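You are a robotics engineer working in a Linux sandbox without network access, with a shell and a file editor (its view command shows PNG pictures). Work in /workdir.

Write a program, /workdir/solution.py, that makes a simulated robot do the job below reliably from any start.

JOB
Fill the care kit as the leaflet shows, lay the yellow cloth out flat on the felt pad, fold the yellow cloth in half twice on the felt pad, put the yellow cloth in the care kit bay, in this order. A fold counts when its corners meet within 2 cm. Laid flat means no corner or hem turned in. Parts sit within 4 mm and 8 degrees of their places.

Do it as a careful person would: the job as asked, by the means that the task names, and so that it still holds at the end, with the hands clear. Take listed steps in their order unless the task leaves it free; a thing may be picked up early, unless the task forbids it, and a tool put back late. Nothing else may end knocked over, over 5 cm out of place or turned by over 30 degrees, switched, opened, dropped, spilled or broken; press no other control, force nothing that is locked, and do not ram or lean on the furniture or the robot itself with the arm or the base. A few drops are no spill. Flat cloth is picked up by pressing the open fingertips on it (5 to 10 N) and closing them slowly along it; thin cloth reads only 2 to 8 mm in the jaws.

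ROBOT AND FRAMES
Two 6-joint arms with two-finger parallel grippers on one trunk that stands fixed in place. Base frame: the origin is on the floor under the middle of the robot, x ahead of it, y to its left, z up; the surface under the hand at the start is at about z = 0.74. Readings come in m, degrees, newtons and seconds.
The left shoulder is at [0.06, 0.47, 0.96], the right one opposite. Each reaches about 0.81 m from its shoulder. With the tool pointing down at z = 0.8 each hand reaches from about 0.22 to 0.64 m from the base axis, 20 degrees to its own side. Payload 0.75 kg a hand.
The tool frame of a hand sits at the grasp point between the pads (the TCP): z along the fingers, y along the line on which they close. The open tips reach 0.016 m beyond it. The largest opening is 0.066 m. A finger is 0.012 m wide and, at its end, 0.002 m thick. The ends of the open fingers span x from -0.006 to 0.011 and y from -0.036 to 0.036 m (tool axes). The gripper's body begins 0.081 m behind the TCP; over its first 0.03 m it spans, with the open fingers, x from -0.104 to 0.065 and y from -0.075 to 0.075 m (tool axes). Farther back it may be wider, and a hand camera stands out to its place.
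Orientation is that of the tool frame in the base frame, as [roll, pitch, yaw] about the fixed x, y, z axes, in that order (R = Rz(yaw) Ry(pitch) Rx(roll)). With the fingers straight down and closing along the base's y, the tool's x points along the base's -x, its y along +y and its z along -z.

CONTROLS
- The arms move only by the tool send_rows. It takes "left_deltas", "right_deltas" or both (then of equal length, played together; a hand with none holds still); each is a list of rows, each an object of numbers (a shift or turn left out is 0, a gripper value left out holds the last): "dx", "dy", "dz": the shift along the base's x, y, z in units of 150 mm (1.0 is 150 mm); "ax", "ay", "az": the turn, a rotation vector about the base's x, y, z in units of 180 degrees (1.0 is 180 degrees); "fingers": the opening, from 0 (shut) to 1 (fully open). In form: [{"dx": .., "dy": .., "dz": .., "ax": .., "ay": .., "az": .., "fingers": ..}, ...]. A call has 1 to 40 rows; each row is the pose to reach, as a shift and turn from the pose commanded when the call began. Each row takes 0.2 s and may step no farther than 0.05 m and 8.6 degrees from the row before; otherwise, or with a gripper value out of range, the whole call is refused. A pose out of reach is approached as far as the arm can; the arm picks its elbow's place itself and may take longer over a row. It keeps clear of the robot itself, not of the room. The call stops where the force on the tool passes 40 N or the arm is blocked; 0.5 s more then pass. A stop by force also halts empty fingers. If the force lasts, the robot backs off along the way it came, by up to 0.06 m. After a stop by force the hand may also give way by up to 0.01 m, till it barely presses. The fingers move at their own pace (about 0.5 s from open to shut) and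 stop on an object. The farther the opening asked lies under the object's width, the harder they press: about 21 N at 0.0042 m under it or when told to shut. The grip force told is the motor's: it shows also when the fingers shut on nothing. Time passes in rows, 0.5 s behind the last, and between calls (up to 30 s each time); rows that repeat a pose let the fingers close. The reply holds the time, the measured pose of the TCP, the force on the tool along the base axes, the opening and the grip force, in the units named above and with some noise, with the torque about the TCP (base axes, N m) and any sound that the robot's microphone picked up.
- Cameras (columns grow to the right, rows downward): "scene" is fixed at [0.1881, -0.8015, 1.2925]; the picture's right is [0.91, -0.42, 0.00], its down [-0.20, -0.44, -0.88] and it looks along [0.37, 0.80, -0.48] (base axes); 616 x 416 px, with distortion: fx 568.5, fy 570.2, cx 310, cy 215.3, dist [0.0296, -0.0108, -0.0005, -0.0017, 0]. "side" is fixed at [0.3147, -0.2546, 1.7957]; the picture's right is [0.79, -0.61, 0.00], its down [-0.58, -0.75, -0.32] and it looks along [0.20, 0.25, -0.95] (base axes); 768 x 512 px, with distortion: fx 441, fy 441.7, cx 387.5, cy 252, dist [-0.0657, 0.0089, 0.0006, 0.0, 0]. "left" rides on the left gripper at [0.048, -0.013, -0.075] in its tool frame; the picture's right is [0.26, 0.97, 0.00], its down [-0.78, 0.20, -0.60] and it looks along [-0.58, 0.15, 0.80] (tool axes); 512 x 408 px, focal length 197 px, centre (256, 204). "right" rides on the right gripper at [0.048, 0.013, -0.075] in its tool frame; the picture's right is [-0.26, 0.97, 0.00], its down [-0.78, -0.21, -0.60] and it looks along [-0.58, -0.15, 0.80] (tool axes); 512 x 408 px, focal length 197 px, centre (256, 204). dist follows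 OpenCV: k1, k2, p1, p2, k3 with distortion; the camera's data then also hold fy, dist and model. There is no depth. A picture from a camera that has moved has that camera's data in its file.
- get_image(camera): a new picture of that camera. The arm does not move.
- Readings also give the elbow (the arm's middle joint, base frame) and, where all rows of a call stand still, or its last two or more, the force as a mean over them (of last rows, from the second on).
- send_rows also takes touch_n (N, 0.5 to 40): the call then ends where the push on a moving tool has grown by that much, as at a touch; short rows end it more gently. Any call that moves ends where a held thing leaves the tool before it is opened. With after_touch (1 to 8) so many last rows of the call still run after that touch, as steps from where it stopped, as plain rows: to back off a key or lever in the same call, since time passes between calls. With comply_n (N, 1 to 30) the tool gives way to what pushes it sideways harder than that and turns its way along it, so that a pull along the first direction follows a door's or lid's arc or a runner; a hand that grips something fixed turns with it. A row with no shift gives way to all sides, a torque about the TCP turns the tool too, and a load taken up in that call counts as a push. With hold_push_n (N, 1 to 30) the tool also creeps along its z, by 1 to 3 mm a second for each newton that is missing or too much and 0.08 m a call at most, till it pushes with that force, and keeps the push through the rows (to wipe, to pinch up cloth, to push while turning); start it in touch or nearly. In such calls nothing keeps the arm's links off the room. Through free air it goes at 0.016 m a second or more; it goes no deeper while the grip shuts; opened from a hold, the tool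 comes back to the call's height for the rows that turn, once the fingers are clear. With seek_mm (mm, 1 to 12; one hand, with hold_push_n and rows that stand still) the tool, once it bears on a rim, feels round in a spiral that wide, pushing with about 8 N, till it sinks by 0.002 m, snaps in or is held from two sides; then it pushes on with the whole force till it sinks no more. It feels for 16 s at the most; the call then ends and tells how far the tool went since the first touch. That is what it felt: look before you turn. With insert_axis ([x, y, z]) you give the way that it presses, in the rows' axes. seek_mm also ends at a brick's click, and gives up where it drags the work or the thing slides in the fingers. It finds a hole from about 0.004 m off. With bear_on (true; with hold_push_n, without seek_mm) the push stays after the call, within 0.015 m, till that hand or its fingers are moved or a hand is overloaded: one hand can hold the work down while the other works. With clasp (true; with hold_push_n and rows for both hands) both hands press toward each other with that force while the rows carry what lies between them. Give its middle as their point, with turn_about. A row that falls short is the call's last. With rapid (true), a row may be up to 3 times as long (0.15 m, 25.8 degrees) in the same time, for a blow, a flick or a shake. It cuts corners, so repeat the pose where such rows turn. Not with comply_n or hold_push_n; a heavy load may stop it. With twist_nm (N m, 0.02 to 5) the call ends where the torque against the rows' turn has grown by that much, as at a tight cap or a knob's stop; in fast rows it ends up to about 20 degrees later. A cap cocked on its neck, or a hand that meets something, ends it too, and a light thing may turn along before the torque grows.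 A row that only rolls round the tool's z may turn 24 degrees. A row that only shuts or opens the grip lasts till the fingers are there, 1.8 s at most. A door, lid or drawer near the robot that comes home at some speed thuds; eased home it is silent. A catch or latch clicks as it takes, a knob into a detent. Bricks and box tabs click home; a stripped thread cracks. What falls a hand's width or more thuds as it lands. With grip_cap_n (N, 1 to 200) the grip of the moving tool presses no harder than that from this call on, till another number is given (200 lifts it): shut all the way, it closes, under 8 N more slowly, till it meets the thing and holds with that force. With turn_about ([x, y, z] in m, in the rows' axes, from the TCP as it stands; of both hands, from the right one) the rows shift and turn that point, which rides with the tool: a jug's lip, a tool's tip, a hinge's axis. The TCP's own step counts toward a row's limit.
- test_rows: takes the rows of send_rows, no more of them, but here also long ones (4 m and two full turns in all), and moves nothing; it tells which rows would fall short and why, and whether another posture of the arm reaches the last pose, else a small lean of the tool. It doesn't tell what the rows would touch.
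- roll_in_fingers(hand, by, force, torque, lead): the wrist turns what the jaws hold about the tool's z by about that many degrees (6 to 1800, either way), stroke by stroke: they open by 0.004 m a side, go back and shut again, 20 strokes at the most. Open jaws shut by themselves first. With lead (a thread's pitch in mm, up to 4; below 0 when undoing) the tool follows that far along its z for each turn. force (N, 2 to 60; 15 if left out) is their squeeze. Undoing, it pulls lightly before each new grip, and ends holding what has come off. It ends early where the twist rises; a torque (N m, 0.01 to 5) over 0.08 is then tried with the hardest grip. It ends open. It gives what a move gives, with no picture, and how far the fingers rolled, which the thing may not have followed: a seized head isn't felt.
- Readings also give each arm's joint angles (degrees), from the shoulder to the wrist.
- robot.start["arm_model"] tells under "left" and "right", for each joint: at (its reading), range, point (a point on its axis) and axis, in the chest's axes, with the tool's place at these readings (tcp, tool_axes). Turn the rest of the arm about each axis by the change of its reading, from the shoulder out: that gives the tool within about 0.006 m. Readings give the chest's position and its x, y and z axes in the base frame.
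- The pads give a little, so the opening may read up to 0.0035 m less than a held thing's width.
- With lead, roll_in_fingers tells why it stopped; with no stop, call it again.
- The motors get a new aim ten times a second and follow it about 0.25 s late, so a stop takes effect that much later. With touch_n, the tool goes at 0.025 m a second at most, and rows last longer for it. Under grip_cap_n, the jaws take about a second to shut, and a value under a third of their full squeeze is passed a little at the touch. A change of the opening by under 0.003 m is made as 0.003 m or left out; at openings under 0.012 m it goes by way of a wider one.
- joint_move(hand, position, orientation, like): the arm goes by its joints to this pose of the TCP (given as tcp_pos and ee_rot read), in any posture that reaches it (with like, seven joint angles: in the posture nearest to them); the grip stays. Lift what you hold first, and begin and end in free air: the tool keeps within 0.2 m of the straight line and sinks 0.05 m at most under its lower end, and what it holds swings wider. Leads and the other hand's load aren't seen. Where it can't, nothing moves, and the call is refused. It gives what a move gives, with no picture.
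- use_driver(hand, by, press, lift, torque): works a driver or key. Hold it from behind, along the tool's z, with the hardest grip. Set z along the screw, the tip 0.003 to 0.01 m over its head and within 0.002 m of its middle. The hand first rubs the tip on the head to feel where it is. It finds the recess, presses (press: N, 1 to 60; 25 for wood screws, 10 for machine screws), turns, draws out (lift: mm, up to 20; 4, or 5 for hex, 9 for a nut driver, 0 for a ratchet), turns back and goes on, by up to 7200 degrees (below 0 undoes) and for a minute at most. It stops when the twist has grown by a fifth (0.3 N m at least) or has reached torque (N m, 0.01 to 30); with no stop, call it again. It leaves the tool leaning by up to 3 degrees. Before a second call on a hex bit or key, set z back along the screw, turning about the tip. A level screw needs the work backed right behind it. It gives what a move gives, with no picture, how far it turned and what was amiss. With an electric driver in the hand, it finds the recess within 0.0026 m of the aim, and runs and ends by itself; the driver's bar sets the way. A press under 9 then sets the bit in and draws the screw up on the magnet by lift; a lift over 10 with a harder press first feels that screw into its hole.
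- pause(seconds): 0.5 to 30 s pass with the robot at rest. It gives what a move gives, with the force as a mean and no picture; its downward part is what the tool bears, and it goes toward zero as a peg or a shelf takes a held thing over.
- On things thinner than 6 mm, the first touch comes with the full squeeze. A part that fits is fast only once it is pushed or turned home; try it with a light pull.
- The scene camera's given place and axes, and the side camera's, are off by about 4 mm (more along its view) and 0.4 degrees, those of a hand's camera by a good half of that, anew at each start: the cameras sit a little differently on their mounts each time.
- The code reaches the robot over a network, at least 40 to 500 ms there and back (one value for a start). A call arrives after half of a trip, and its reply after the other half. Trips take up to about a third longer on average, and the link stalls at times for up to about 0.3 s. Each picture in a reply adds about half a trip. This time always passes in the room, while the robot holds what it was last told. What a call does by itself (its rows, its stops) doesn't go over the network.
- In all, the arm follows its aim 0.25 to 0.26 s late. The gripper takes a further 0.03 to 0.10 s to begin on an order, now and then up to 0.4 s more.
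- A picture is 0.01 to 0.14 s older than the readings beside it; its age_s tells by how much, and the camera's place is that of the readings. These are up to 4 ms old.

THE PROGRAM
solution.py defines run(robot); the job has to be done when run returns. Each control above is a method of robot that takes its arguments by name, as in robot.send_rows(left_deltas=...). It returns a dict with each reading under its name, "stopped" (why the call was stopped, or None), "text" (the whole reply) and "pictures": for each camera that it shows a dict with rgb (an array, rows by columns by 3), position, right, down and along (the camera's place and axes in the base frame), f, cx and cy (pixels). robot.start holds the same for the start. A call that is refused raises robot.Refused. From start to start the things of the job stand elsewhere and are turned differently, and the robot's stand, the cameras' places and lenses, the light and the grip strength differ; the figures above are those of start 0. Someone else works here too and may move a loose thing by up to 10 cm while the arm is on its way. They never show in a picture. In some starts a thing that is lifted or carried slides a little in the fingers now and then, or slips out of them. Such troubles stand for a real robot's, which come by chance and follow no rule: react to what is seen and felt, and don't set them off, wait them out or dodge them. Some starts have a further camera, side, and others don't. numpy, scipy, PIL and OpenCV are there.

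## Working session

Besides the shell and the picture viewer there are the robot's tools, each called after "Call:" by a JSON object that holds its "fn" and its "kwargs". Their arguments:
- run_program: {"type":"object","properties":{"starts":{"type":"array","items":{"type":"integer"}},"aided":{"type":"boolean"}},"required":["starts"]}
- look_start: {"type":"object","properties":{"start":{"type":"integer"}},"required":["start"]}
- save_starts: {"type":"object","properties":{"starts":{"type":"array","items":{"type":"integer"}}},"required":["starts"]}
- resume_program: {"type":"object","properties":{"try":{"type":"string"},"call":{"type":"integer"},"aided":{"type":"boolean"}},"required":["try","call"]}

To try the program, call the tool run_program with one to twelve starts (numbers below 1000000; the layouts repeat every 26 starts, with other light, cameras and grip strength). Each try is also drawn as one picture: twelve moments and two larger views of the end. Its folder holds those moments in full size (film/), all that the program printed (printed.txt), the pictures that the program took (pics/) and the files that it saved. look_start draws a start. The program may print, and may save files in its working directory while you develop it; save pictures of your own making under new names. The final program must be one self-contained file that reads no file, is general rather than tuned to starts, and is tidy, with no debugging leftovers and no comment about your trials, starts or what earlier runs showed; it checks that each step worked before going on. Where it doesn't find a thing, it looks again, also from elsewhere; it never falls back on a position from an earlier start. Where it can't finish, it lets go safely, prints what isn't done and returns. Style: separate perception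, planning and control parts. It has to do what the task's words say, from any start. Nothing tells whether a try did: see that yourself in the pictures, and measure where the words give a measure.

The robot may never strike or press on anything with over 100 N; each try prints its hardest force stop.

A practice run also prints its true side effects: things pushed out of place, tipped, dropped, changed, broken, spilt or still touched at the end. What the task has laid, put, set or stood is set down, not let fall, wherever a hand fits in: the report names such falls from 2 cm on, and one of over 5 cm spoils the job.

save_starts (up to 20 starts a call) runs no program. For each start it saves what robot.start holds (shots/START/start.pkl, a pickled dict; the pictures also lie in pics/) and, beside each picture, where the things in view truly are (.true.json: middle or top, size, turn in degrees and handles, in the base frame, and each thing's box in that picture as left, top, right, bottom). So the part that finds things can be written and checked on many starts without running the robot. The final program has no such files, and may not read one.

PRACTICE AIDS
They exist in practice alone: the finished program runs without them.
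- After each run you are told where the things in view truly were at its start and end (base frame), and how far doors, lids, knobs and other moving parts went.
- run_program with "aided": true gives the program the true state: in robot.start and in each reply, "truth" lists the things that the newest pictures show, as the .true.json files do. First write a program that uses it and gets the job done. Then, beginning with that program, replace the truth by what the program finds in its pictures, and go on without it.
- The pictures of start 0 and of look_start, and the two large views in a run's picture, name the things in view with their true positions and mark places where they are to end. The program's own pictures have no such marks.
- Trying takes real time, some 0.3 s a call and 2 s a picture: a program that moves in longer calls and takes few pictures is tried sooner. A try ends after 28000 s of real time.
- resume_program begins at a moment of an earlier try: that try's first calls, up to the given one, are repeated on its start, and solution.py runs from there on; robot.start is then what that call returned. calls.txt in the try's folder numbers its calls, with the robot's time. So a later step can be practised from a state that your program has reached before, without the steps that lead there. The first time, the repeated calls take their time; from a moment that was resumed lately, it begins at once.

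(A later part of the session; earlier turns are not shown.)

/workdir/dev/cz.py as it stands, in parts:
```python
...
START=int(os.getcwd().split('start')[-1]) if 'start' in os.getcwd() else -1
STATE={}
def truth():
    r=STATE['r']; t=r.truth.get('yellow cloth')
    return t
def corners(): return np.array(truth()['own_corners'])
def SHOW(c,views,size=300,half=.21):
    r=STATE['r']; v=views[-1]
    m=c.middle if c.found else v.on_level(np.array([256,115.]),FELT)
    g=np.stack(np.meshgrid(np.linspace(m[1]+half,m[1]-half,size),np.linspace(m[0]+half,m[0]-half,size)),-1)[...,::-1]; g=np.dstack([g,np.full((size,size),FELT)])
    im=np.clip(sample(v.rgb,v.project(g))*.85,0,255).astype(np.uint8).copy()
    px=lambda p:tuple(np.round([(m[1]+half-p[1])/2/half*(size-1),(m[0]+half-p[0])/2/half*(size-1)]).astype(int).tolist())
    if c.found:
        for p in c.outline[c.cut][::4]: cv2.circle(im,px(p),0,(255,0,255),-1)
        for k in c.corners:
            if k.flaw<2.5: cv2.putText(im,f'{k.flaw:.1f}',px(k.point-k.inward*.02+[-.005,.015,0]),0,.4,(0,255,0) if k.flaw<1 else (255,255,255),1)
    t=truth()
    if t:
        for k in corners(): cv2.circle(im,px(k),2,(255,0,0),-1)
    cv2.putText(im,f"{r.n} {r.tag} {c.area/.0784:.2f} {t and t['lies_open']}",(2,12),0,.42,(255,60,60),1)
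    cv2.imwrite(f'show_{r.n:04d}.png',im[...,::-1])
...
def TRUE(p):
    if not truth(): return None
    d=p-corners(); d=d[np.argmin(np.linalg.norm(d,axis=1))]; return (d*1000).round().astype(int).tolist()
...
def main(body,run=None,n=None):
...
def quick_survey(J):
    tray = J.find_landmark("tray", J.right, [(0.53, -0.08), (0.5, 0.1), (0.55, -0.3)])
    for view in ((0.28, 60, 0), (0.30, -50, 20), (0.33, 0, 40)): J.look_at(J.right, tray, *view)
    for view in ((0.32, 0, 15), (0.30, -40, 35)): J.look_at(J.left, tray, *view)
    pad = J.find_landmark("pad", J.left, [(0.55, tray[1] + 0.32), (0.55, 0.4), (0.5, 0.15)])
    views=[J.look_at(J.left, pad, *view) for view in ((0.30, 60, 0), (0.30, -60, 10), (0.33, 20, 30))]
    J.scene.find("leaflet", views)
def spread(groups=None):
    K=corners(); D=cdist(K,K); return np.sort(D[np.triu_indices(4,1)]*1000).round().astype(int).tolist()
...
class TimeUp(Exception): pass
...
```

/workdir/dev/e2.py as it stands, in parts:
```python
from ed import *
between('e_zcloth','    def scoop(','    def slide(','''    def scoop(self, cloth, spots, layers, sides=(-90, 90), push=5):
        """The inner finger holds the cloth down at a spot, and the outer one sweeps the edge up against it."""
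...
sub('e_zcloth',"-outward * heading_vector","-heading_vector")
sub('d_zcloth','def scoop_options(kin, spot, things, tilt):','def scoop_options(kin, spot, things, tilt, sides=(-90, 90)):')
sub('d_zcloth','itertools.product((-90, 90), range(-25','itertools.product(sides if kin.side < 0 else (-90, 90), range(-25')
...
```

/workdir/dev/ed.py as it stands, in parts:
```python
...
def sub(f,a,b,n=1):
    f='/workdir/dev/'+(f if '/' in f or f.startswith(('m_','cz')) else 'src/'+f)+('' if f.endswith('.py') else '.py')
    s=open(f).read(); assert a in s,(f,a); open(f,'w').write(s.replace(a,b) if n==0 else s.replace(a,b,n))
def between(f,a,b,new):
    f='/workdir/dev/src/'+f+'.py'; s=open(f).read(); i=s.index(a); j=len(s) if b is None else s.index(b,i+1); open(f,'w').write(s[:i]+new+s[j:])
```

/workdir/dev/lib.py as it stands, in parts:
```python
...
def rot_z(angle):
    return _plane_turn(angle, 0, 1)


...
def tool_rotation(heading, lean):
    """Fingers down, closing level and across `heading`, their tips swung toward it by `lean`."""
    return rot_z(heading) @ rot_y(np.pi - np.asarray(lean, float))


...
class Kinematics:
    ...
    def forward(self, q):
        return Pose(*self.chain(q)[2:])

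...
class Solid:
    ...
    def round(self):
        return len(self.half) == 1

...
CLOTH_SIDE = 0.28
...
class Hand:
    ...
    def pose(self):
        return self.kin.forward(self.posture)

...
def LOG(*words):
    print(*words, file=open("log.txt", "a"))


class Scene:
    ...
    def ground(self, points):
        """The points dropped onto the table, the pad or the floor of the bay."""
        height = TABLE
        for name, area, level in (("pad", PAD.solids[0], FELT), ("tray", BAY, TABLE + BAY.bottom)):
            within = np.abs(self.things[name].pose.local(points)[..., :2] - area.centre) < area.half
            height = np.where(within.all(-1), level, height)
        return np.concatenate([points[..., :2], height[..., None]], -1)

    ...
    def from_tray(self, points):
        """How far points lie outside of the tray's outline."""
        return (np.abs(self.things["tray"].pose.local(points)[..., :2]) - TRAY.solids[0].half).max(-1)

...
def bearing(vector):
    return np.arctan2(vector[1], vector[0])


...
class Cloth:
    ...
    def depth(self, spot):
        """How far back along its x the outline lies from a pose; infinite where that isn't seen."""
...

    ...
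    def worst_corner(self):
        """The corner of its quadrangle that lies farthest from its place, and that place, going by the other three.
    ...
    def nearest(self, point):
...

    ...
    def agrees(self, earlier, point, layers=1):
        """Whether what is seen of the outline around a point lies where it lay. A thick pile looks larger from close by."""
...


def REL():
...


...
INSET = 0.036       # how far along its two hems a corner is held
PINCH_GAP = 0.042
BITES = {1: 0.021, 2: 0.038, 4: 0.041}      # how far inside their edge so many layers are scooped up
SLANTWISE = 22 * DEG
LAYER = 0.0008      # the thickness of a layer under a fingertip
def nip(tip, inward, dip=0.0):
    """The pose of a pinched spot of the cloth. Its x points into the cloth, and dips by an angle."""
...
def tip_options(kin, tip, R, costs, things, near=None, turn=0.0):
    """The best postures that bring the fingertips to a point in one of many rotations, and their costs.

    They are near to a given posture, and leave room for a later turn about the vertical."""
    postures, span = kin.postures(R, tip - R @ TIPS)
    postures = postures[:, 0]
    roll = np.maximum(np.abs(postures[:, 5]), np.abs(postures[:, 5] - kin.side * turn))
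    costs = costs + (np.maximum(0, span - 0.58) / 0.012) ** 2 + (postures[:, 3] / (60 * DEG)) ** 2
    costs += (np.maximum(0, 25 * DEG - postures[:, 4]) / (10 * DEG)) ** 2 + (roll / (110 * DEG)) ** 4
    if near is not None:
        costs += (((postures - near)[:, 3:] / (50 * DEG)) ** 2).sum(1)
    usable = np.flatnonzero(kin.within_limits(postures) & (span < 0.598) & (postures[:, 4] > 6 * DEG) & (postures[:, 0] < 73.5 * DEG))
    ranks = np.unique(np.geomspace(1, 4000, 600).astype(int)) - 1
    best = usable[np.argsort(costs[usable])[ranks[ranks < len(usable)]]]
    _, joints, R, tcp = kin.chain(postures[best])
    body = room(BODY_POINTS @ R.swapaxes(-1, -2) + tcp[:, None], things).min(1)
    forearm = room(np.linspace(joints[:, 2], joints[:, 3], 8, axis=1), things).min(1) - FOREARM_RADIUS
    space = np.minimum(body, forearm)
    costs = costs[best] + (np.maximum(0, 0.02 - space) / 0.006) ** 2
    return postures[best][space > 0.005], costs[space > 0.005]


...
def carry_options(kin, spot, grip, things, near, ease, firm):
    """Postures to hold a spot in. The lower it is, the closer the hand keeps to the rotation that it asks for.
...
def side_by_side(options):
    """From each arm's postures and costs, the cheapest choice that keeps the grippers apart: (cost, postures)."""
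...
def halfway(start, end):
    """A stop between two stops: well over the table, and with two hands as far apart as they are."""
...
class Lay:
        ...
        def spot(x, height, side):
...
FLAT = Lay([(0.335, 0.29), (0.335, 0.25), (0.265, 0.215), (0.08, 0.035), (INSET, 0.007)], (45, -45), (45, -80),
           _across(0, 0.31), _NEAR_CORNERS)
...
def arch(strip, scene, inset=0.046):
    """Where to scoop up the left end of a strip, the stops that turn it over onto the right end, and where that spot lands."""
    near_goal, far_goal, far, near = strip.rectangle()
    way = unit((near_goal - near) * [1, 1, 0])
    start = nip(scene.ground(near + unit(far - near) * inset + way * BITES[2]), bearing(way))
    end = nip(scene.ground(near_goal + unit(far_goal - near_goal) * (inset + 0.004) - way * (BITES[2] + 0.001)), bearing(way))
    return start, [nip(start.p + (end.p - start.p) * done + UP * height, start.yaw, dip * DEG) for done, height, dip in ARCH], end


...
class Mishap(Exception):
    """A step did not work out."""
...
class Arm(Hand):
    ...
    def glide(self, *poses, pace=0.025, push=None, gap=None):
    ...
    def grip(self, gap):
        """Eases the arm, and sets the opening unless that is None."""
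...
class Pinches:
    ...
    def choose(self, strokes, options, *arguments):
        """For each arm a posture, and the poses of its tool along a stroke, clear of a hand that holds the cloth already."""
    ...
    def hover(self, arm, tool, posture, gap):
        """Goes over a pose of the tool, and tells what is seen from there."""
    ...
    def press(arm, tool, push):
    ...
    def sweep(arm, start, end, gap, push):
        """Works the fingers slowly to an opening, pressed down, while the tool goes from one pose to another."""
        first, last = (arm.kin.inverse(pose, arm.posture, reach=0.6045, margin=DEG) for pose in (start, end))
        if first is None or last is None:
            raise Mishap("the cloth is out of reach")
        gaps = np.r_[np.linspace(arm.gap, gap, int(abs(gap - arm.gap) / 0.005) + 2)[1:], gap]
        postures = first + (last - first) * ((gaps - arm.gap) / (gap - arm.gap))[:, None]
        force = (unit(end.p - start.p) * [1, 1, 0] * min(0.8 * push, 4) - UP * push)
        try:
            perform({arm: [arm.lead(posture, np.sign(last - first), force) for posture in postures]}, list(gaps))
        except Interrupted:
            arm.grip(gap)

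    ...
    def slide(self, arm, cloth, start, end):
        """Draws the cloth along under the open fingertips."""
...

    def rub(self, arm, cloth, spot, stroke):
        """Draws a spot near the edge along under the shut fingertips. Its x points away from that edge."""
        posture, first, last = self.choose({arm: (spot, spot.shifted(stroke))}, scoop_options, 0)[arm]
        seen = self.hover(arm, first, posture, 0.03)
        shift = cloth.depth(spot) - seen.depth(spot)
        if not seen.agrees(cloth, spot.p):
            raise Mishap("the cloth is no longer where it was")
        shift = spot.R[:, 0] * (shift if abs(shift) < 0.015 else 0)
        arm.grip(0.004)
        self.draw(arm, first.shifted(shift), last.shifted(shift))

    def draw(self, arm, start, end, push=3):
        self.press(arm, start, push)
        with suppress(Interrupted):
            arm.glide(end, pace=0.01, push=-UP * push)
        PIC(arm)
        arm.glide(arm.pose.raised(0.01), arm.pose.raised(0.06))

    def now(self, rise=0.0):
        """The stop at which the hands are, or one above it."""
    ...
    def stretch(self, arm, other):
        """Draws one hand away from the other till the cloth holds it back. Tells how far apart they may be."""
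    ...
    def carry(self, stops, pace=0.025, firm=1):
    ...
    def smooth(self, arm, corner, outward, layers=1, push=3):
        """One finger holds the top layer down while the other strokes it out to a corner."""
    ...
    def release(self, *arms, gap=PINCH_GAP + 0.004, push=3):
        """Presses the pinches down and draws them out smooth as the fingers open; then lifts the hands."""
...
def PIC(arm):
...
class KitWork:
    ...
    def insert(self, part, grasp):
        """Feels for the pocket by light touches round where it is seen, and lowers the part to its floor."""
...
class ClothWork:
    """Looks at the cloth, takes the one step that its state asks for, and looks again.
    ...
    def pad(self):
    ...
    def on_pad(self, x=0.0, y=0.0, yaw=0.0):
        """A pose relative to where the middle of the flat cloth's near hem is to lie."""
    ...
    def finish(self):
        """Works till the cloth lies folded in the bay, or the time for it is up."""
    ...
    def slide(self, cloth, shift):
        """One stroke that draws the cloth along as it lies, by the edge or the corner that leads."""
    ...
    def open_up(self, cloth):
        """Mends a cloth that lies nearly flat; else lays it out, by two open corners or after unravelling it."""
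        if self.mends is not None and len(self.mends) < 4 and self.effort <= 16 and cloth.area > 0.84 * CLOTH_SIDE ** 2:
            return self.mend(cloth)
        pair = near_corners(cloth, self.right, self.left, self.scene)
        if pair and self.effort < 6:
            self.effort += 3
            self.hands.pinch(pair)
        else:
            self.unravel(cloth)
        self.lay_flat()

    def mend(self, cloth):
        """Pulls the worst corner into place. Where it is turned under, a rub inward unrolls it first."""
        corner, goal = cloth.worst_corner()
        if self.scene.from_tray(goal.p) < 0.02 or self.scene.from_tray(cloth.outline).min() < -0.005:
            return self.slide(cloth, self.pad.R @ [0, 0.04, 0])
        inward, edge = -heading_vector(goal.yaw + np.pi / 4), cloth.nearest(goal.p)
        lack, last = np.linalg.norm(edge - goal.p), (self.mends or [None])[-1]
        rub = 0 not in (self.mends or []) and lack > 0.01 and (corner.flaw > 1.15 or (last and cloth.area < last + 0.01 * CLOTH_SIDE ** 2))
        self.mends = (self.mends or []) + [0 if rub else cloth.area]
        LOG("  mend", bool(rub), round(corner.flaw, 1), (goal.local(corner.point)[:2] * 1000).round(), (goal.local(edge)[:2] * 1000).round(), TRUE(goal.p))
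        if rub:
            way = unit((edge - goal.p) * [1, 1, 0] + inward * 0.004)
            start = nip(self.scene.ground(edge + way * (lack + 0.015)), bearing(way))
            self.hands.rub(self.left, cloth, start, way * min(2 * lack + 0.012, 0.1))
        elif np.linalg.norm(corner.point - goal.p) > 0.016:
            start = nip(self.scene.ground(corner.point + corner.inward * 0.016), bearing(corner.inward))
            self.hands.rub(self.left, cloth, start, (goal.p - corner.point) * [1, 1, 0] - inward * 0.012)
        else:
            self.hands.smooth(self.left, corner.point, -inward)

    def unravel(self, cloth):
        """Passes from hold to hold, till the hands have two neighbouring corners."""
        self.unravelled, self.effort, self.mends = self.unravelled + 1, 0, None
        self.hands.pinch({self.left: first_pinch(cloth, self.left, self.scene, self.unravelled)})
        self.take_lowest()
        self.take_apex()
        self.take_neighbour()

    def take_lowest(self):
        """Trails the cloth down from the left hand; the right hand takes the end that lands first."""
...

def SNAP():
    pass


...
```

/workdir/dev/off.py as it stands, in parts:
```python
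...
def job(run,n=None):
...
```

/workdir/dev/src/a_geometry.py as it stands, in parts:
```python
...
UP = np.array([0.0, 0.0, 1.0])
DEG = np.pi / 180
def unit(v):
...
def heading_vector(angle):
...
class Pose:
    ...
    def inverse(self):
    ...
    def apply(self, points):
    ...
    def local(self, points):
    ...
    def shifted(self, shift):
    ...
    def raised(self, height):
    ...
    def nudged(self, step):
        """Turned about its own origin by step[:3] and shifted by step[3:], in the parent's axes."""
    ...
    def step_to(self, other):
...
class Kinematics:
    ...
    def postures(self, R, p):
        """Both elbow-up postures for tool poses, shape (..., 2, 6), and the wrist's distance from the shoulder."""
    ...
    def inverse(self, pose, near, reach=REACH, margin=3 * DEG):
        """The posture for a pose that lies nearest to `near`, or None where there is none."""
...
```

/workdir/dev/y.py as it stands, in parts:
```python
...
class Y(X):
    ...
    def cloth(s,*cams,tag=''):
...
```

```bash
cd /workdir; grep -l "aloft\|FLAT" runs/*/solution.py | sed 's/_start.*//' | sort -u | tr '\n' ' '; for r in $(grep -l "aloft\|FLAT" runs/*/solution.py | sed 's/_start.*//' | sort -u); do f=$(ls $r*/solution.py | head -1); echo "== $r"; grep -n "aloft\|FLAT\|dip" $f | cut -c1-260 | head -8; done; cat dev/m_all.py; ls runs/148_start143/film runs/148_start143/pics | head -40
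```

```text
runs/081 == runs/081
4:    W.hands.pinch(W.near_corners(W.look(W.around))); W.around=W.lay(FLAT,W.near_right()).apply([.14,.14,0]); W.hands.release(*J.arms)
import sys; sys.path.insert(0,'/workdir/dev')
import cz,lib
from cz import *
STATE['real']=1650; STATE['grace']=450
FULL=(130,131,132,133,135,136,138,141)
lib.SLANTWISE=(24 if START%2 else 32)*DEG
def body(J,W,r):
    K=J.K=KitWork(J); full=START in FULL
    J.survey() if full else quick_survey(J)
    LOG('survey done',r.last['clock'],r.n)
    try:
        if full: K.fill(); cz.parts_report(); LOG('FILLED',J.clock,[p.name for p in K.missing])
        W.finish()
        if full: K.fill()
        for a in J.arms: J.park(a)
    finally:
        print('missing',full and [p.name for p in K.missing],'stage',W.stage,W.stowed); r.get_image(camera='scene'); cz.parts_report()
run=main(body)
runs/148_start143/film:
00_0s.png
01_15s.png
02_45s.png
03_65s.png
04_108s.png
05_141s.png
06_198s.png
07_244s.png
08_337s.png
09_418s.png
10_555s.png
11_563s.png

runs/148_start143/pics:
000_left.json
000_left.png
000_right.json
000_right.png
000_scene.json
000_scene.png
000_side.json
000_side.png
005_right.json
005_right.png
006_scene.json
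006_scene.png
010_right.json
010_right.png
011_scene.json
011_scene.png
014_right.json
014_right.png
015_scene.json
015_scene.png
019_right.json
019_right.png
023_right.json
023_right.png
025_right.json
```

```bash
cd /workdir/runs; for s in 130 136; do echo "== $s"; grep -E -B9 -A1 "out of reach" 148_start$s/log.txt | cut -c1-170 | head -42; done; for s in 132 138 148; do grep -B5 "passed its limit" 148_start$s/log.txt | cut -c1-330; done; cd ../dev; cat src/e_control.py; grep -n "class Limb" -A22 src/*.py; cat off.py
```

```text
== 130
  choose 5.4 [[39.0, 56.0, 58.0, 2.0, 72.0, 14.0]]
  pinch left 0.3 [37, -10, -24] [0.0, -0.0, 2.0] gap 0.0028
[381] t=664 take_neighbour
lane [0.379 0.047 0.743] 55 0.3
  span 0.117
lane [0.379 0.047 0.743] 55 0.3
  spread 0.52 True
  choose 2.3 [[72.0, 66.0, 42.0, -28.0, 61.0, 73.0]]
   reg right tray r0 sup 0.75 n 59 chi 0.7
MISHAP the cloth is out of reach
[397] t=700 put_down
== 136
  choose 4.4 [[36.0, 65.0, 44.0, 17.0, 93.0, -143.0]]
  pinch left 0.8 [11, 0, -20] [4.0, 2.0, 4.0] gap 0.0029
[337] t=550 take_neighbour
lane [0.38  0.026 0.743] 55 0.0
  span 0.166
lane [0.39  0.026 0.743] 55 0.0
  spread 0.44 True
  choose 2.2 [[73.0, 67.0, 40.0, -25.0, 61.0, 69.0]]
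   reg right tray r0 sup 0.57 n 36 chi 2.7
MISHAP the cloth is out of reach
[355] t=587 put_down
  pinch left None [-34, -13, -4] [1.0, -1.0, 2.0] gap 0.0086
[287] t=411 take_lowest
lane [0.29 0.   0.74] 77 5.3
  tip [ 0.1  -0.04 -0.  ] 1.1 ins...
  choose 8.2 [[61.0, 61.0, 61.0, 41.0, 17.0, -50.0]]
  STOPPED stopped (right hand): the force on the tool passed its limit at 40 N (
MISHAP stopped (right hand): the force on the tool passed its limit at 40 N (the readings are from after the stop); the commanded pose is now the measured one
  touch 0 [0.4 0.8] [ 0.3 -1. ] 4.7
  floor [-0.  -0.4  0.4]
   reg right tray r0 sup 0.57 n 49 chi 0.3
[74] t=126 beeswax tin
pick beeswax tin right 0 35.0 0.023 1.3 None
  STOPPED stopped (right hand): the force on the tool passed its limit at 40 N (
  STOPPED stopped (right hand): the force on the tool passed its limit at 40 N (
MISHAP stopped (right hand): the force on the tool passed its limit at 40 N (the readings are from after the stop); the commanded pose is now the measured one
ck 267
shape 0.877 [272. 282.] [256, 265, 234, 253] 0.89 [1.9, 0.9, 2.1, 1.9] [[-1, 4], [4, -2], [11, 18], [4, 17]] (0.88, [[0, 0, 0], [-30, -243, 0], [-279, -211, -2], [-226, 22, -3]], [227, 239, 245, 251, 330, 350])
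[273] t=506 mend
  mend True 1.9 [-24. -42.] [-20. -43.] [-35, 47, -1]
  choose 0.2 [[15.0, 24.0, 124.0, 7.0, 33.0, 64.0]]
  STOPPED stopped in row 5 (left hand): the force on the tool passed its limit a


# ======================================================================================
# Control: one arm, moved to true poses in spite of its soft joints and their friction
# ======================================================================================

STIRRED = "left the tool"      # a stop that also comes where cloth only shifts in the fingers


class Mishap(Exception):
    """A step did not work out."""


class Interrupted(Mishap):
    """The robot refused a motion, or ended it early."""


class Link:
    """The robot's controls, with its newest readings and, as far as they are known, the commanded poses by hand."""

    def __init__(self, robot):
        self.robot, self.readings, self.aims = robot, robot.start, {}

    def call(self, control, **arguments):
        try:
            self.readings = getattr(self.robot, control)(**arguments)
        except self.robot.Refused as refusal:
            return f"refused: {refusal}"
        if self.readings["stopped"]:
            LOG("  STOPPED", self.readings["stopped"][:70])
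            self.aims.clear()
        return self.readings["stopped"]

    def picture(self, camera):
        return self.robot.get_image(camera=camera)["pictures"][camera]


class Arm(Hand):
    """Moves a hand. The commanded pose leads the true one by sag and friction."""

    SAG = np.array([0, 0.175, 0.155, 1.1, 0.6, 0]) * DEG              # per N m of the links' weight
    GIVE = np.array([0.175, 0.175, 0.155, 1.1, 0.6, 1.1]) * DEG       # per N m of load
    FRICTION = np.array([0.15, 0.11, 0.36, 0.17, 0.18, 0.13]) * DEG
    LOADED_FRICTION = np.array([0, 0.11, 0, 0, 0, 0]) * DEG           # per N m of the links' weight
    NEGLIGIBLE = np.array([0.04, 0.05, 0.06, 0.15, 0.15, 0.2]) * DEG

    @property
    def aim(self):
        return self.link.aims.get(self.hand) or self.kin.forward(self.lead(self.posture, 0))

    @property
    def lost(self):
        """Whether the part that it held has slipped out."""
        return self.held is not None and self.gap < 0.004

    def posture_for(self, pose, near):
        posture = self.kin.inverse(pose, near, reach=0.604, margin=DEG)
        if posture is None:
            raise Interrupted("a pose is out of reach")
        return posture

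    def lead(self, posture, way, push=None):
        """The command under which the joints come to rest at a posture, pushing with a force at the tips."""
        torque = -self.kin.gravity_torque(posture)
        friction = self.FRICTION + self.LOADED_FRICTION * np.abs(torque)
        aim = posture - self.offsets + self.SAG * torque + way * friction
        if push is not None:
            aim = aim + self.GIVE * (self.kin.jacobian(posture)[3:].T @ push)
        return aim

    def swing(self, posture, again=False):
        """Goes by the joints to a posture, through free air. In a stretched arm, friction alone may read as a force."""
        stretched = min(self.posture[2], posture[2]) < 50 * DEG
        aim = self.lead(posture, np.sign(posture - self.posture))
        pose = self.kin.forward(aim)
        stopped = self.link.call(
            "joint_move", hand=self.hand, position=pose.p.tolist(), like=np.insert(aim / DEG, 2, 0).tolist(),
            orientation=Rotation.from_matrix(pose.R).as_euler("xyz", degrees=True).tolist())
        if not stopped:
            self.link.aims[self.hand] = pose
        elif stretched and "force" in stopped and not again:
            self.swing(posture, again=True)
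        elif stopped.startswith("refused") or (STIRRED in stopped and not self.lost):
            LOG("  by rows", stopped[:60], (self.posture / DEG).round(), (posture / DEG).round())
            self.follow(np.linspace(self.posture, posture, int(np.abs(posture - self.posture).max() / (5 * DEG)) + 2)[1:])
        else:
            raise Interrupted(stopped)

    def _send(self, aims, gaps=None):
        perform({self: aims}, gaps)

    def script(self, postures, push=None):
        """The commands that pass through postures. Each moving joint is led by its friction, and eased at the end."""
        aims, resting = [], self.posture
        for posture in postures:
            moving = np.abs(posture - resting) > self.NEGLIGIBLE
            aims.append(self.lead(posture, np.sign(posture - resting) * moving, push))
            resting = np.where(moving, posture, resting)
        return aims + [aims[-1]] + ([self.lead(resting, 0)] if push is None else [])

    def follow(self, postures, push=None, gap=None):
        aims = self.script(postures, push)
        self._send(aims, [gap] * len(aims))

    def line(self, poses, pace):
        """The postures along straight lines through poses, at most `pace` apart."""
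        near = self.posture
        postures, start = [], self.kin.forward(near)
        for end in poses:
            step = start.step_to(end)
            count = int(max(np.linalg.norm(step[3:]) / pace, np.linalg.norm(step[:3]) / (6 * DEG))) + 1
            for share in np.arange(1, count + 1) / count:
                near = self.posture_for(start.nudged(step * share), near)
                postures.append(near)
            start = end
        return postures

    def glide(self, *poses, pace=0.025, push=None, gap=None):
        self.follow(self.line(poses, pace), push, gap)

    def rise(self):
        """Straight up, slowly at first, till the hand can travel."""
        with suppress(Interrupted):
            self.glide(self.pose.raised(0.02), pace=0.007)
        self.glide(aloft(self, self.pose))

    def settle(self, pose, point, tolerance=0.0006, tries=3):
        """Edges up on a pose, by the three big joints, till a point of the tool is where that pose puts it."""
        for _ in range(tries):
            now = self.pose.apply(point)
            miss = pose.apply(point) - now
            if np.hypot(*miss[:2]) < tolerance and abs(miss[2]) < 2.5 * tolerance:
                break
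            axes, points, _, _ = self.kin.chain(self.posture)
            levers = np.vstack([np.cross(axes, now - points)[:3].T, 0.02 * np.eye(3)])
            change = np.linalg.lstsq(levers, np.r_[miss, 0, 0, 0], rcond=None)[0]
            self.follow([self.posture + np.r_[change, 0, 0, 0]])

    def grip(self, gap):
        """Eases the arm, and sets the opening unless that is None."""
        self._send([self.lead(self.posture, 0)] * 2, [None, gap])


def perform(scripts, gaps=None):
    """Sends each arm its commanded postures as rows, in step. It goes on where a thing has stirred in the fingers."""
    arms, stirs = list(scripts), 0
    link = arms[0].link
    rows = [([arm.kin.forward(posture) for arm, posture in zip(arms, postures)], gap)
            for postures, gap in zip(zip(*scripts.values()), gaps or itertools.repeat(None))]
    while rows:
        origins = [arm.aim for arm in arms]
        rows = list(in_short_steps(origins, rows))
        batch = rows[:40]
        stopped = link.call("send_rows", **{arm.hand + "_deltas": [as_row(origins[i].step_to(aims[i]), gap) for aims, gap in batch]
                                            for i, arm in enumerate(arms)})
        if not stopped:
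            link.aims.update(zip([arm.hand for arm in arms], batch[-1][0]))
            rows = rows[len(batch):]
        elif STIRRED in stopped and stirs < 8 and not any(arm.lost for arm in arms):
            row = re.search(r"row (\d+)", stopped)
            rows, stirs = rows[min(int(row[1]) if row else len(batch), len(rows) - 1):], stirs + 1
        else:
            raise Interrupted(stopped)


def in_short_steps(last, rows):
    """Rows of poses and an opening, with more put in where a step is too long."""
    for aims, gap in rows:
        steps = np.array([a.step_to(b) for a, b in zip(last, aims)])
        count = int((np.linalg.norm(steps.reshape(-1, 2, 3), axis=2) / [7.5 * DEG, 0.044]).max()) + 1
        for done in range(1, count + 1):
            yield [aim.nudged(step * done / count) for aim, step in zip(last, steps)], gap
        last = aims


def as_row(step, gap):
    row = dict(zip(["ax", "ay", "az", "dx", "dy", "dz"], (step / np.repeat([np.pi, 0.15], 3)).tolist()))
    return row if gap is None else row | {"fingers": float(np.clip(gap / OPENING, 0, 1))}
src/d_planning.py:26:class Limb:
src/d_planning.py-27-    """An arm where it stands, or that much lower, as a thing for the other one to keep clear of."""
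src/d_planning.py-28-
src/d_planning.py-29-    def __init__(self, hand, lower=0.0):
src/d_planning.py-30-        _, joints, _, _ = hand.kin.chain(hand.posture)
src/d_planning.py-31-        self.balls = np.vstack([hand.pose.apply(BALLS[:, :3]), np.linspace(joints[2], joints[3], 8)]) - UP * lower
src/d_planning.py-32-        self.radii = np.r_[BALLS[:, 3], np.full(8, FOREARM_RADIUS)] + 0.01
src/d_planning.py-33-        self.middle, self.extent = joints[3], 0.35
src/d_planning.py-34-
src/d_planning.py-35-    def distance(self, points):
src/d_planning.py-36-        return (np.linalg.norm(points[..., None, :] - self.balls, axis=-1) - self.radii).min(-1)
src/d_planning.py-37-
src/d_planning.py-38-
src/d_planning.py-39-def room(points, things, floor=TABLE):
src/d_planning.py-40-    """How far points are from the things and from a floor."""
src/d_planning.py-41-    free = points[..., 2] - floor
src/d_planning.py-42-    for thing in things:
src/d_planning.py-43-        near = np.linalg.norm(points - thing.middle, axis=-1) < thing.extent + 0.07
src/d_planning.py-44-        free[near] = np.minimum(free[near], thing.distance(points[near]))
src/d_planning.py-45-    return np.minimum(free, 0.07)
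src/d_planning.py-46-
src/d_planning.py-47-
src/d_planning.py-48-def clearance(kin, postures, gap, things, target=None, floor=TABLE):
"""offline views of a logged run (development only)"""
import sys; sys.path.insert(0,'/workdir/dev')
import pickle,glob,numpy as np,lib,ck
from lib import *
class Fake:
    Refused=Exception
    def __init__(s,start): s.start=start; s.truth={}; s.n=0
def job(run,n=None):
    D=pickle.load(open(f'/workdir/runs/{run}/log.pkl','rb'))
    ns=sorted(int(f.split('_')[-1][:-4]) for f in glob.glob(f'/workdir/runs/{run}/ck_*.pkl'))
    k=ns[-1] if n is None else ([m for m in ns if m<=n] or ns[:1])[-1]
    return ck.load(Fake(D['start']),run,k),D['log']
def view(J,e):
    J.link.readings=e['read']; arm=J.left if e['cam']=='left' else J.right
    v=View(e['pic'],arm.camera,arm.gain); v.hide_fingers(arm.pose,arm.gap); return v
def K(e): return np.array(e['truth']['yellow cloth']['own_corners'])
```

```bash
cd /workdir/dev; cat > e.py <<'E'
from ed import *
sub('d_zcloth','''    costs += (np.maximum(0, 25 * DEG - postures[:, 4]) / (10 * DEG)) ** 2 + (roll / (110 * DEG)) ** 4
''','''    costs += (np.maximum(0, 25 * DEG - postures[:, 4]) / (10 * DEG)) ** 2 + (roll / (110 * DEG)) ** 4
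    costs += (np.maximum(0, postures[:, 0] - 69 * DEG) / (2 * DEG)) ** 2
''')
sub('e_zcloth','''        first, last = (arm.kin.inverse(pose, arm.posture, reach=0.6045, margin=DEG) for pose in (start, end))
        if first is None or last is None:
            raise Mishap("the cloth is out of reach")
''','''        way = [arm.kin.inverse(start.nudged(start.step_to(end) * share), arm.posture, reach=0.6045, margin=DEG) for share in (0, 0.5, 0.75, 1)]
        way = [posture for posture in way if posture is not None]
        if not way:
            raise Mishap("the cloth is out of reach")
        first, last = way[0], way[-1]
''')
between('e_zcloth','    def rub(','    def draw(','''    def hover_by_edge(self, arm, cloth, spot, stroke, gap):
        """Goes over a spot whose x points away from an edge. Tells the tool's poses there and after a stroke, as seen from close by."""
        posture, first, last = self.choose({arm: (spot, spot.shifted(stroke))}, scoop_options, 0)[arm]
        seen = self.hover(arm, first, posture, gap)
        shift = cloth.depth(spot) - seen.depth(spot)
        if not seen.agrees(cloth, spot.p):
            raise Mishap("the cloth is no longer where it was")
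        shift = spot.R[:, 0] * (shift if abs(shift) < 0.015 else 0)
        return first.shifted(shift), last.shifted(shift)

    def rub(self, arm, cloth, spot, stroke):
        """Draws a spot near an edge along under the shut fingertips."""
        first, last = self.hover_by_edge(arm, cloth, spot, stroke, 0.03)
        arm.grip(0.004)
        self.draw(arm, first, last)

    def unroll(self, arm, cloth, spot, length):
        """Pinches a spot behind what is turned under, lifts it till that length hangs free, and sets it down trailing."""
        inward = spot.R[:, 0]
        first, last = self.hover_by_edge(arm, cloth, spot, inward * (length + 0.008), PINCH_GAP)
        self.press(arm, first, 5)
        self.sweep(arm, first, first, 0, 5)
        top = first.shifted(UP * (length + 0.02))
        arm.glide(top, top, pace=0.015)
        LOG("  unroll", arm.gap); PIC(arm)
        arm.glide(top.shifted(-UP * 0.018), top.shifted(inward * length / 2 - UP * (0.02 + length / 4)), last.raised(0.005), pace=0.012)
        arm.glide(last, pace=0.01, push=-UP * 3)
        self.sweep(arm, last, last.shifted(-inward * PINCH_GAP / 2), PINCH_GAP, 3)
        PIC(arm)
        arm.glide(arm.pose.raised(0.01), arm.pose.raised(0.06))

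''')
sub('g_cloth','''        if self.mends is not None and len(self.mends) < 4 and self.effort <= 16 and cloth.area > 0.84 * CLOTH_SIDE ** 2:
''','''        nearly = self.mends is not None and len(self.mends) < 6 and cloth.area > 0.84 * CLOTH_SIDE ** 2
        if self.effort <= 16 and (nearly or (self.mends and not self.mends[-1])):
''')
between('g_cloth','    def mend(','    def unravel(','''    def mend(self, cloth):
        """Pulls the worst corner into place, after bringing it out if it seems to be turned under."""
        corner, goal = cloth.worst_corner()
        if self.scene.from_tray(goal.p) < 0.02 or self.scene.from_tray(cloth.outline).min() < -0.005:
            return self.slide(cloth, self.pad.R @ [0, 0.04, 0])
        inward, edge = -heading_vector(goal.yaw + np.pi / 4), cloth.nearest(goal.p)
        lack, last = np.linalg.norm(edge - goal.p), (self.mends or [None])[-1]
        if last is None:
            under = corner.flaw > 1.15 or (inward[0] < 0 and lack > 0.03)
        else:
            under = last > 0 and (corner.flaw > 1.15 or cloth.area < last + 0.01 * CLOTH_SIDE ** 2)
        under = under and lack > 0.009
        self.mends = (self.mends or []) + [0 if under else cloth.area]
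        LOG("  mend", bool(under), round(corner.flaw, 1), (goal.local(corner.point)[:2] * 1000).round(), (goal.local(edge)[:2] * 1000).round(), TRUE(goal.p))
        way = unit((edge - goal.p) * [1, 1, 0] + inward * 0.004)
        if under and lack > RUB_FROM:
            start = nip(self.scene.ground(edge + way * (lack + 0.015)), bearing(way))
            self.hands.rub(self.left, cloth, start, way * min(2 * lack + 0.012, 0.1))
        elif under:
            flap = min(lack, 0.04)
            start = nip(self.scene.ground(edge + way * (flap + 0.008 + PINCH_GAP / 2)), bearing(way))
            self.hands.unroll(self.left, cloth, start, 2 * flap + 0.008)
        elif np.linalg.norm(corner.point - goal.p) > 0.016:
            start = nip(self.scene.ground(corner.point + corner.inward * 0.016), bearing(corner.inward))
            self.hands.rub(self.left, cloth, start, (goal.p - corner.point) * [1, 1, 0] - inward * 0.012)
        else:
            self.hands.smooth(self.left, corner.point, -inward)

''')
sub('g_cloth','def SNAP():','RUB_FROM = 1\n\n\ndef SNAP():')
sub('d_zcloth','SLANTWISE = 22','SLANTWISE = 30')
sub('d_zcloth','(inset + 0.004) - way * (BITES[2] + 0.001)','(inset + 0.001) - way * (BITES[2] + 0.003)')
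E
PYTHONPATH=. python e.py
cat > m_lay.py <<'E'
import sys; sys.path.insert(0,'/workdir/dev')
import cz,lib
from cz import *
STATE['real']=1420; STATE['grace']=0
K0=START%12
lib.RUB_FROM=1 if START%3 else .03
BASE=[(0.335, 0.29,0), (0.335, 0.25,0), (0.265, 0.215,0), (0.08, 0.035,0), (INSET, 0.007,0)]
LEAD=[(0.335, 0.29,.09), (0.335, 0.252,.09), (0.31,0.238,.035), (0.265, 0.21,0), (0.08, 0.035,0), (INSET, 0.007,0)]
V={'A':(BASE,-80,0),'B':(BASE,-45,-55),'C':(BASE,-80,-45),'D':(BASE,-115,0),'E':(LEAD,-80,0),'F':(LEAD,-45,-55),'G':(BASE,-45,0),'H':(BASE,-10,-30)}
def stops(v,lane,J,span):
    path,yaw,dip=V[v]; out=[]
    for x,h,lead in path:
        a=np.interp(h,[.035,.2],[0,1]); t=-np.arcsin(lead/span)
        out.append({J.right:lane@nip([x,-span/2,h],45*DEG+t*.5), J.left:lane@nip([x+lead,-span/2+span*np.cos(t),h],(-45+a*(yaw+45))*DEG+t,a*dip*DEG)})
    return out
def report(tag,v,lane,W):
    r=STATE['r']; r.tag=tag+v; r.get_image(camera='scene')
    if not truth(): return
    K=lane.local(corners()); now=W.hands.now()
    tips=np.array([lane.local(now[a].p) for a in W.arms]); near=cdist(tips,K).argmin(1)
    far=sorted([i for i in range(4) if i not in near],key=lambda i:-K[i,1]) [:2]
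    e=lambda a:(Rotation.from_matrix(lane.R.T@now[a].R).as_euler('ZYX',degrees=True)).round().astype(int).tolist()
    LOG(tag,v,truth()['lies_open'],(K[list(near)+far]*1000).round().astype(int).tolist(),spread(),e(W.left),e(W.right))
_lf=ClothWork.lay_flat
def lay_flat(W):
    if STATE.get('did'): return _lf(W)
    J,H=W.job,W.hands; W.mends=[]; names=list(V); names=names[K0%8:]+names[:K0%8]
    if K0%2: names=names[:1]+names[:0:-1]
    span=np.clip(H.span-.005,.12,.3); lane=FLAT.lane(W.scene,W.arms,H.grips,span,W.on_pad()); top=FLAT.stops(lane,H.grips,span)[0]
    H.carry([halfway(H.now(),top),top],pace=.035); span=H.stretch(W.left,W.right)
    lane=FLAT.lane(W.scene,W.arms,H.grips,span,W.on_pad()); W.around=lane.apply([.15,0,0]); STATE['did']=True
    for i,v in enumerate(names+['A']):
        last=v=='A' and i==8 or time.time()-STATE['r'].t0>1080
        if last: v='A'
        S=stops(v,lane,J,span)
        H.carry([S[-3],S[0]] if i else S[:1],pace=.035,firm=1); report('hang',v,lane,W)
        H.carry(S[1:]); report('laid',v,lane,W)
        if last: break
    H.release(*W.arms)
ClothWork.lay_flat=lay_flat
def stop(W,cloth): LOG('FLAT OK',lib.REL()); raise TimeUp()
ClothWork.fold_once=stop
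def body(J,W,r):
    quick_survey(J); W.finish()
run=main(body)
E
python build.py m_lay.py; python -c "import lib"; grep -n "def unit" -A4 src/a_geometry.py; cat rec.py | head -50
```

```text
22:def unit(v):
23-    v = np.asarray(v, float)
24-    return v / (np.linalg.norm(v, axis=-1, keepdims=True) + 1e-12)
25-
26-
"""recording wrapper round the robot (development only)"""
import pickle,time,numpy as np
MODEL=pickle.load(open('/workdir/shots/0/start.pkl','rb'))['arm_model']
class Rec:
    def __init__(s,robot):
        s._r=robot; s.Refused=robot.Refused; s.start=robot.start; s.log=[]; s.n=0; s.truth={}; s.last={k:v for k,v in robot.start.items() if k!='pictures'}; s.t0=time.time(); s.tag=''
        s._t(robot.start)
    def _t(s,r):
        for t in r.get('truth') or []: s.truth[t['name']]=t
    def __getattr__(s,name):
        f=getattr(s._r,name)
        def g(**kw):
            s.n+=1; r=f(**kw); s._t(r)
            if name=='get_image':
                c=kw['camera']; s.log.append(dict(cam=c,pic=r['pictures'][c],read=s.last,truth=dict(s.truth),tag=s.tag,n=s.n))
            else: s.last={k:v for k,v in r.items() if k not in('pictures','truth')}
            return r
        return g
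    def done(s,**extra):
        pickle.dump(dict(start=s.start,log=s.log,**extra),open('log.pkl','wb')); print('real',round(time.time()-s.t0),'sim',s.last['clock'],'calls',s.n,'pics',len(s.log))
```

```bash
cd /workdir/dev; cat > t.py <<'E'
from off import *
import m_lay as M
J,L=job('148_start143',400); W=J.W
e=[e for e in L if e['tag']=='lay_flat'][0]
span=.208
grips={J.right:rot_z(45*DEG).T@tool_rotation(45*DEG,20*DEG),J.left:rot_z(-45*DEG).T@tool_rotation(-45*DEG,10*DEG)}
lane=FLAT.lane(W.scene,W.arms,grips,span,W.on_pad())
for v in M.V:
    near={a:None for a in grips}; out=[]
    for stop in M.stops(v,lane,J,span)[:3]:
        c,P=side_by_side({a:carry_options(a.kin,s,grips[a],W.hands.obstacles,near[a],1,1) for a,s in stop.items()})
        near=P; out.append((round(c,1),[Rotation.from_matrix(lane.R.T@a.kin.forward(P[a]).R@grips[a].T).as_euler('ZYX',degrees=True).round().astype(int).tolist() for a in (J.left,J.right)]))
    print(v,out)
E
PYTHONPATH=.:$PYTHONPATH python t.py 2>&1 | tail -12
```

```text
A [(np.float64(7.4), [[-74, -21, 30], [45, -56, -1]]), (np.float64(6.3), [[-72, -19, 27], [45, -52, 0]]), (np.float64(2.1), [[-69, -7, 9], [44, -32, 2]])]
B [(np.float64(6.2), [[-40, -44, 10], [45, -56, -1]]), (np.float64(5.5), [[-39, -40, 8], [45, -52, 0]]), (np.float64(2.3), [[-38, -37, 6], [44, -32, 2]])]
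C [(np.float64(7.0), [[-65, -41, 13], [45, -56, -1]]), (np.float64(6.2), [[-62, -38, 10], [45, -52, 0]]), (np.float64(2.6), [[-66, -30, -4], [44, -32, 2]])]
D [(np.float64(8.3), [[-100, 8, 41], [45, -56, -1]]), (np.float64(7.1), [[-100, 8, 37], [45, -52, 0]]), (np.float64(2.6), [[-102, 9, 17], [44, -32, 2]])]
E [(np.float64(11.4), [[-90, -13, 64], [23, -54, 18]]), (np.float64(10.0), [[-89, -12, 60], [25, -50, 15]]), (np.float64(5.0), [[-80, -7, 37], [38, -44, 6]])]
F [(np.float64(8.3), [[-58, -60, 28], [23, -54, 18]]), (np.float64(7.3), [[-54, -57, 23], [25, -50, 15]]), (np.float64(3.9), [[-48, -43, 7], [38, -44, 6]])]
G [(np.float64(6.9), [[-49, -27, 17], [45, -56, -1]]), (np.float64(5.8), [[-48, -24, 15], [45, -52, 0]]), (np.float64(1.7), [[-46, -11, 6], [44, -32, 2]])]
H [(np.float64(5.7), [[-10, -34, 0], [45, -56, -1]]), (np.float64(4.8), [[-10, -30, 0], [45, -52, 0]]), (np.float64(1.6), [[-10, -26, 1], [44, -32, 2]])]
```

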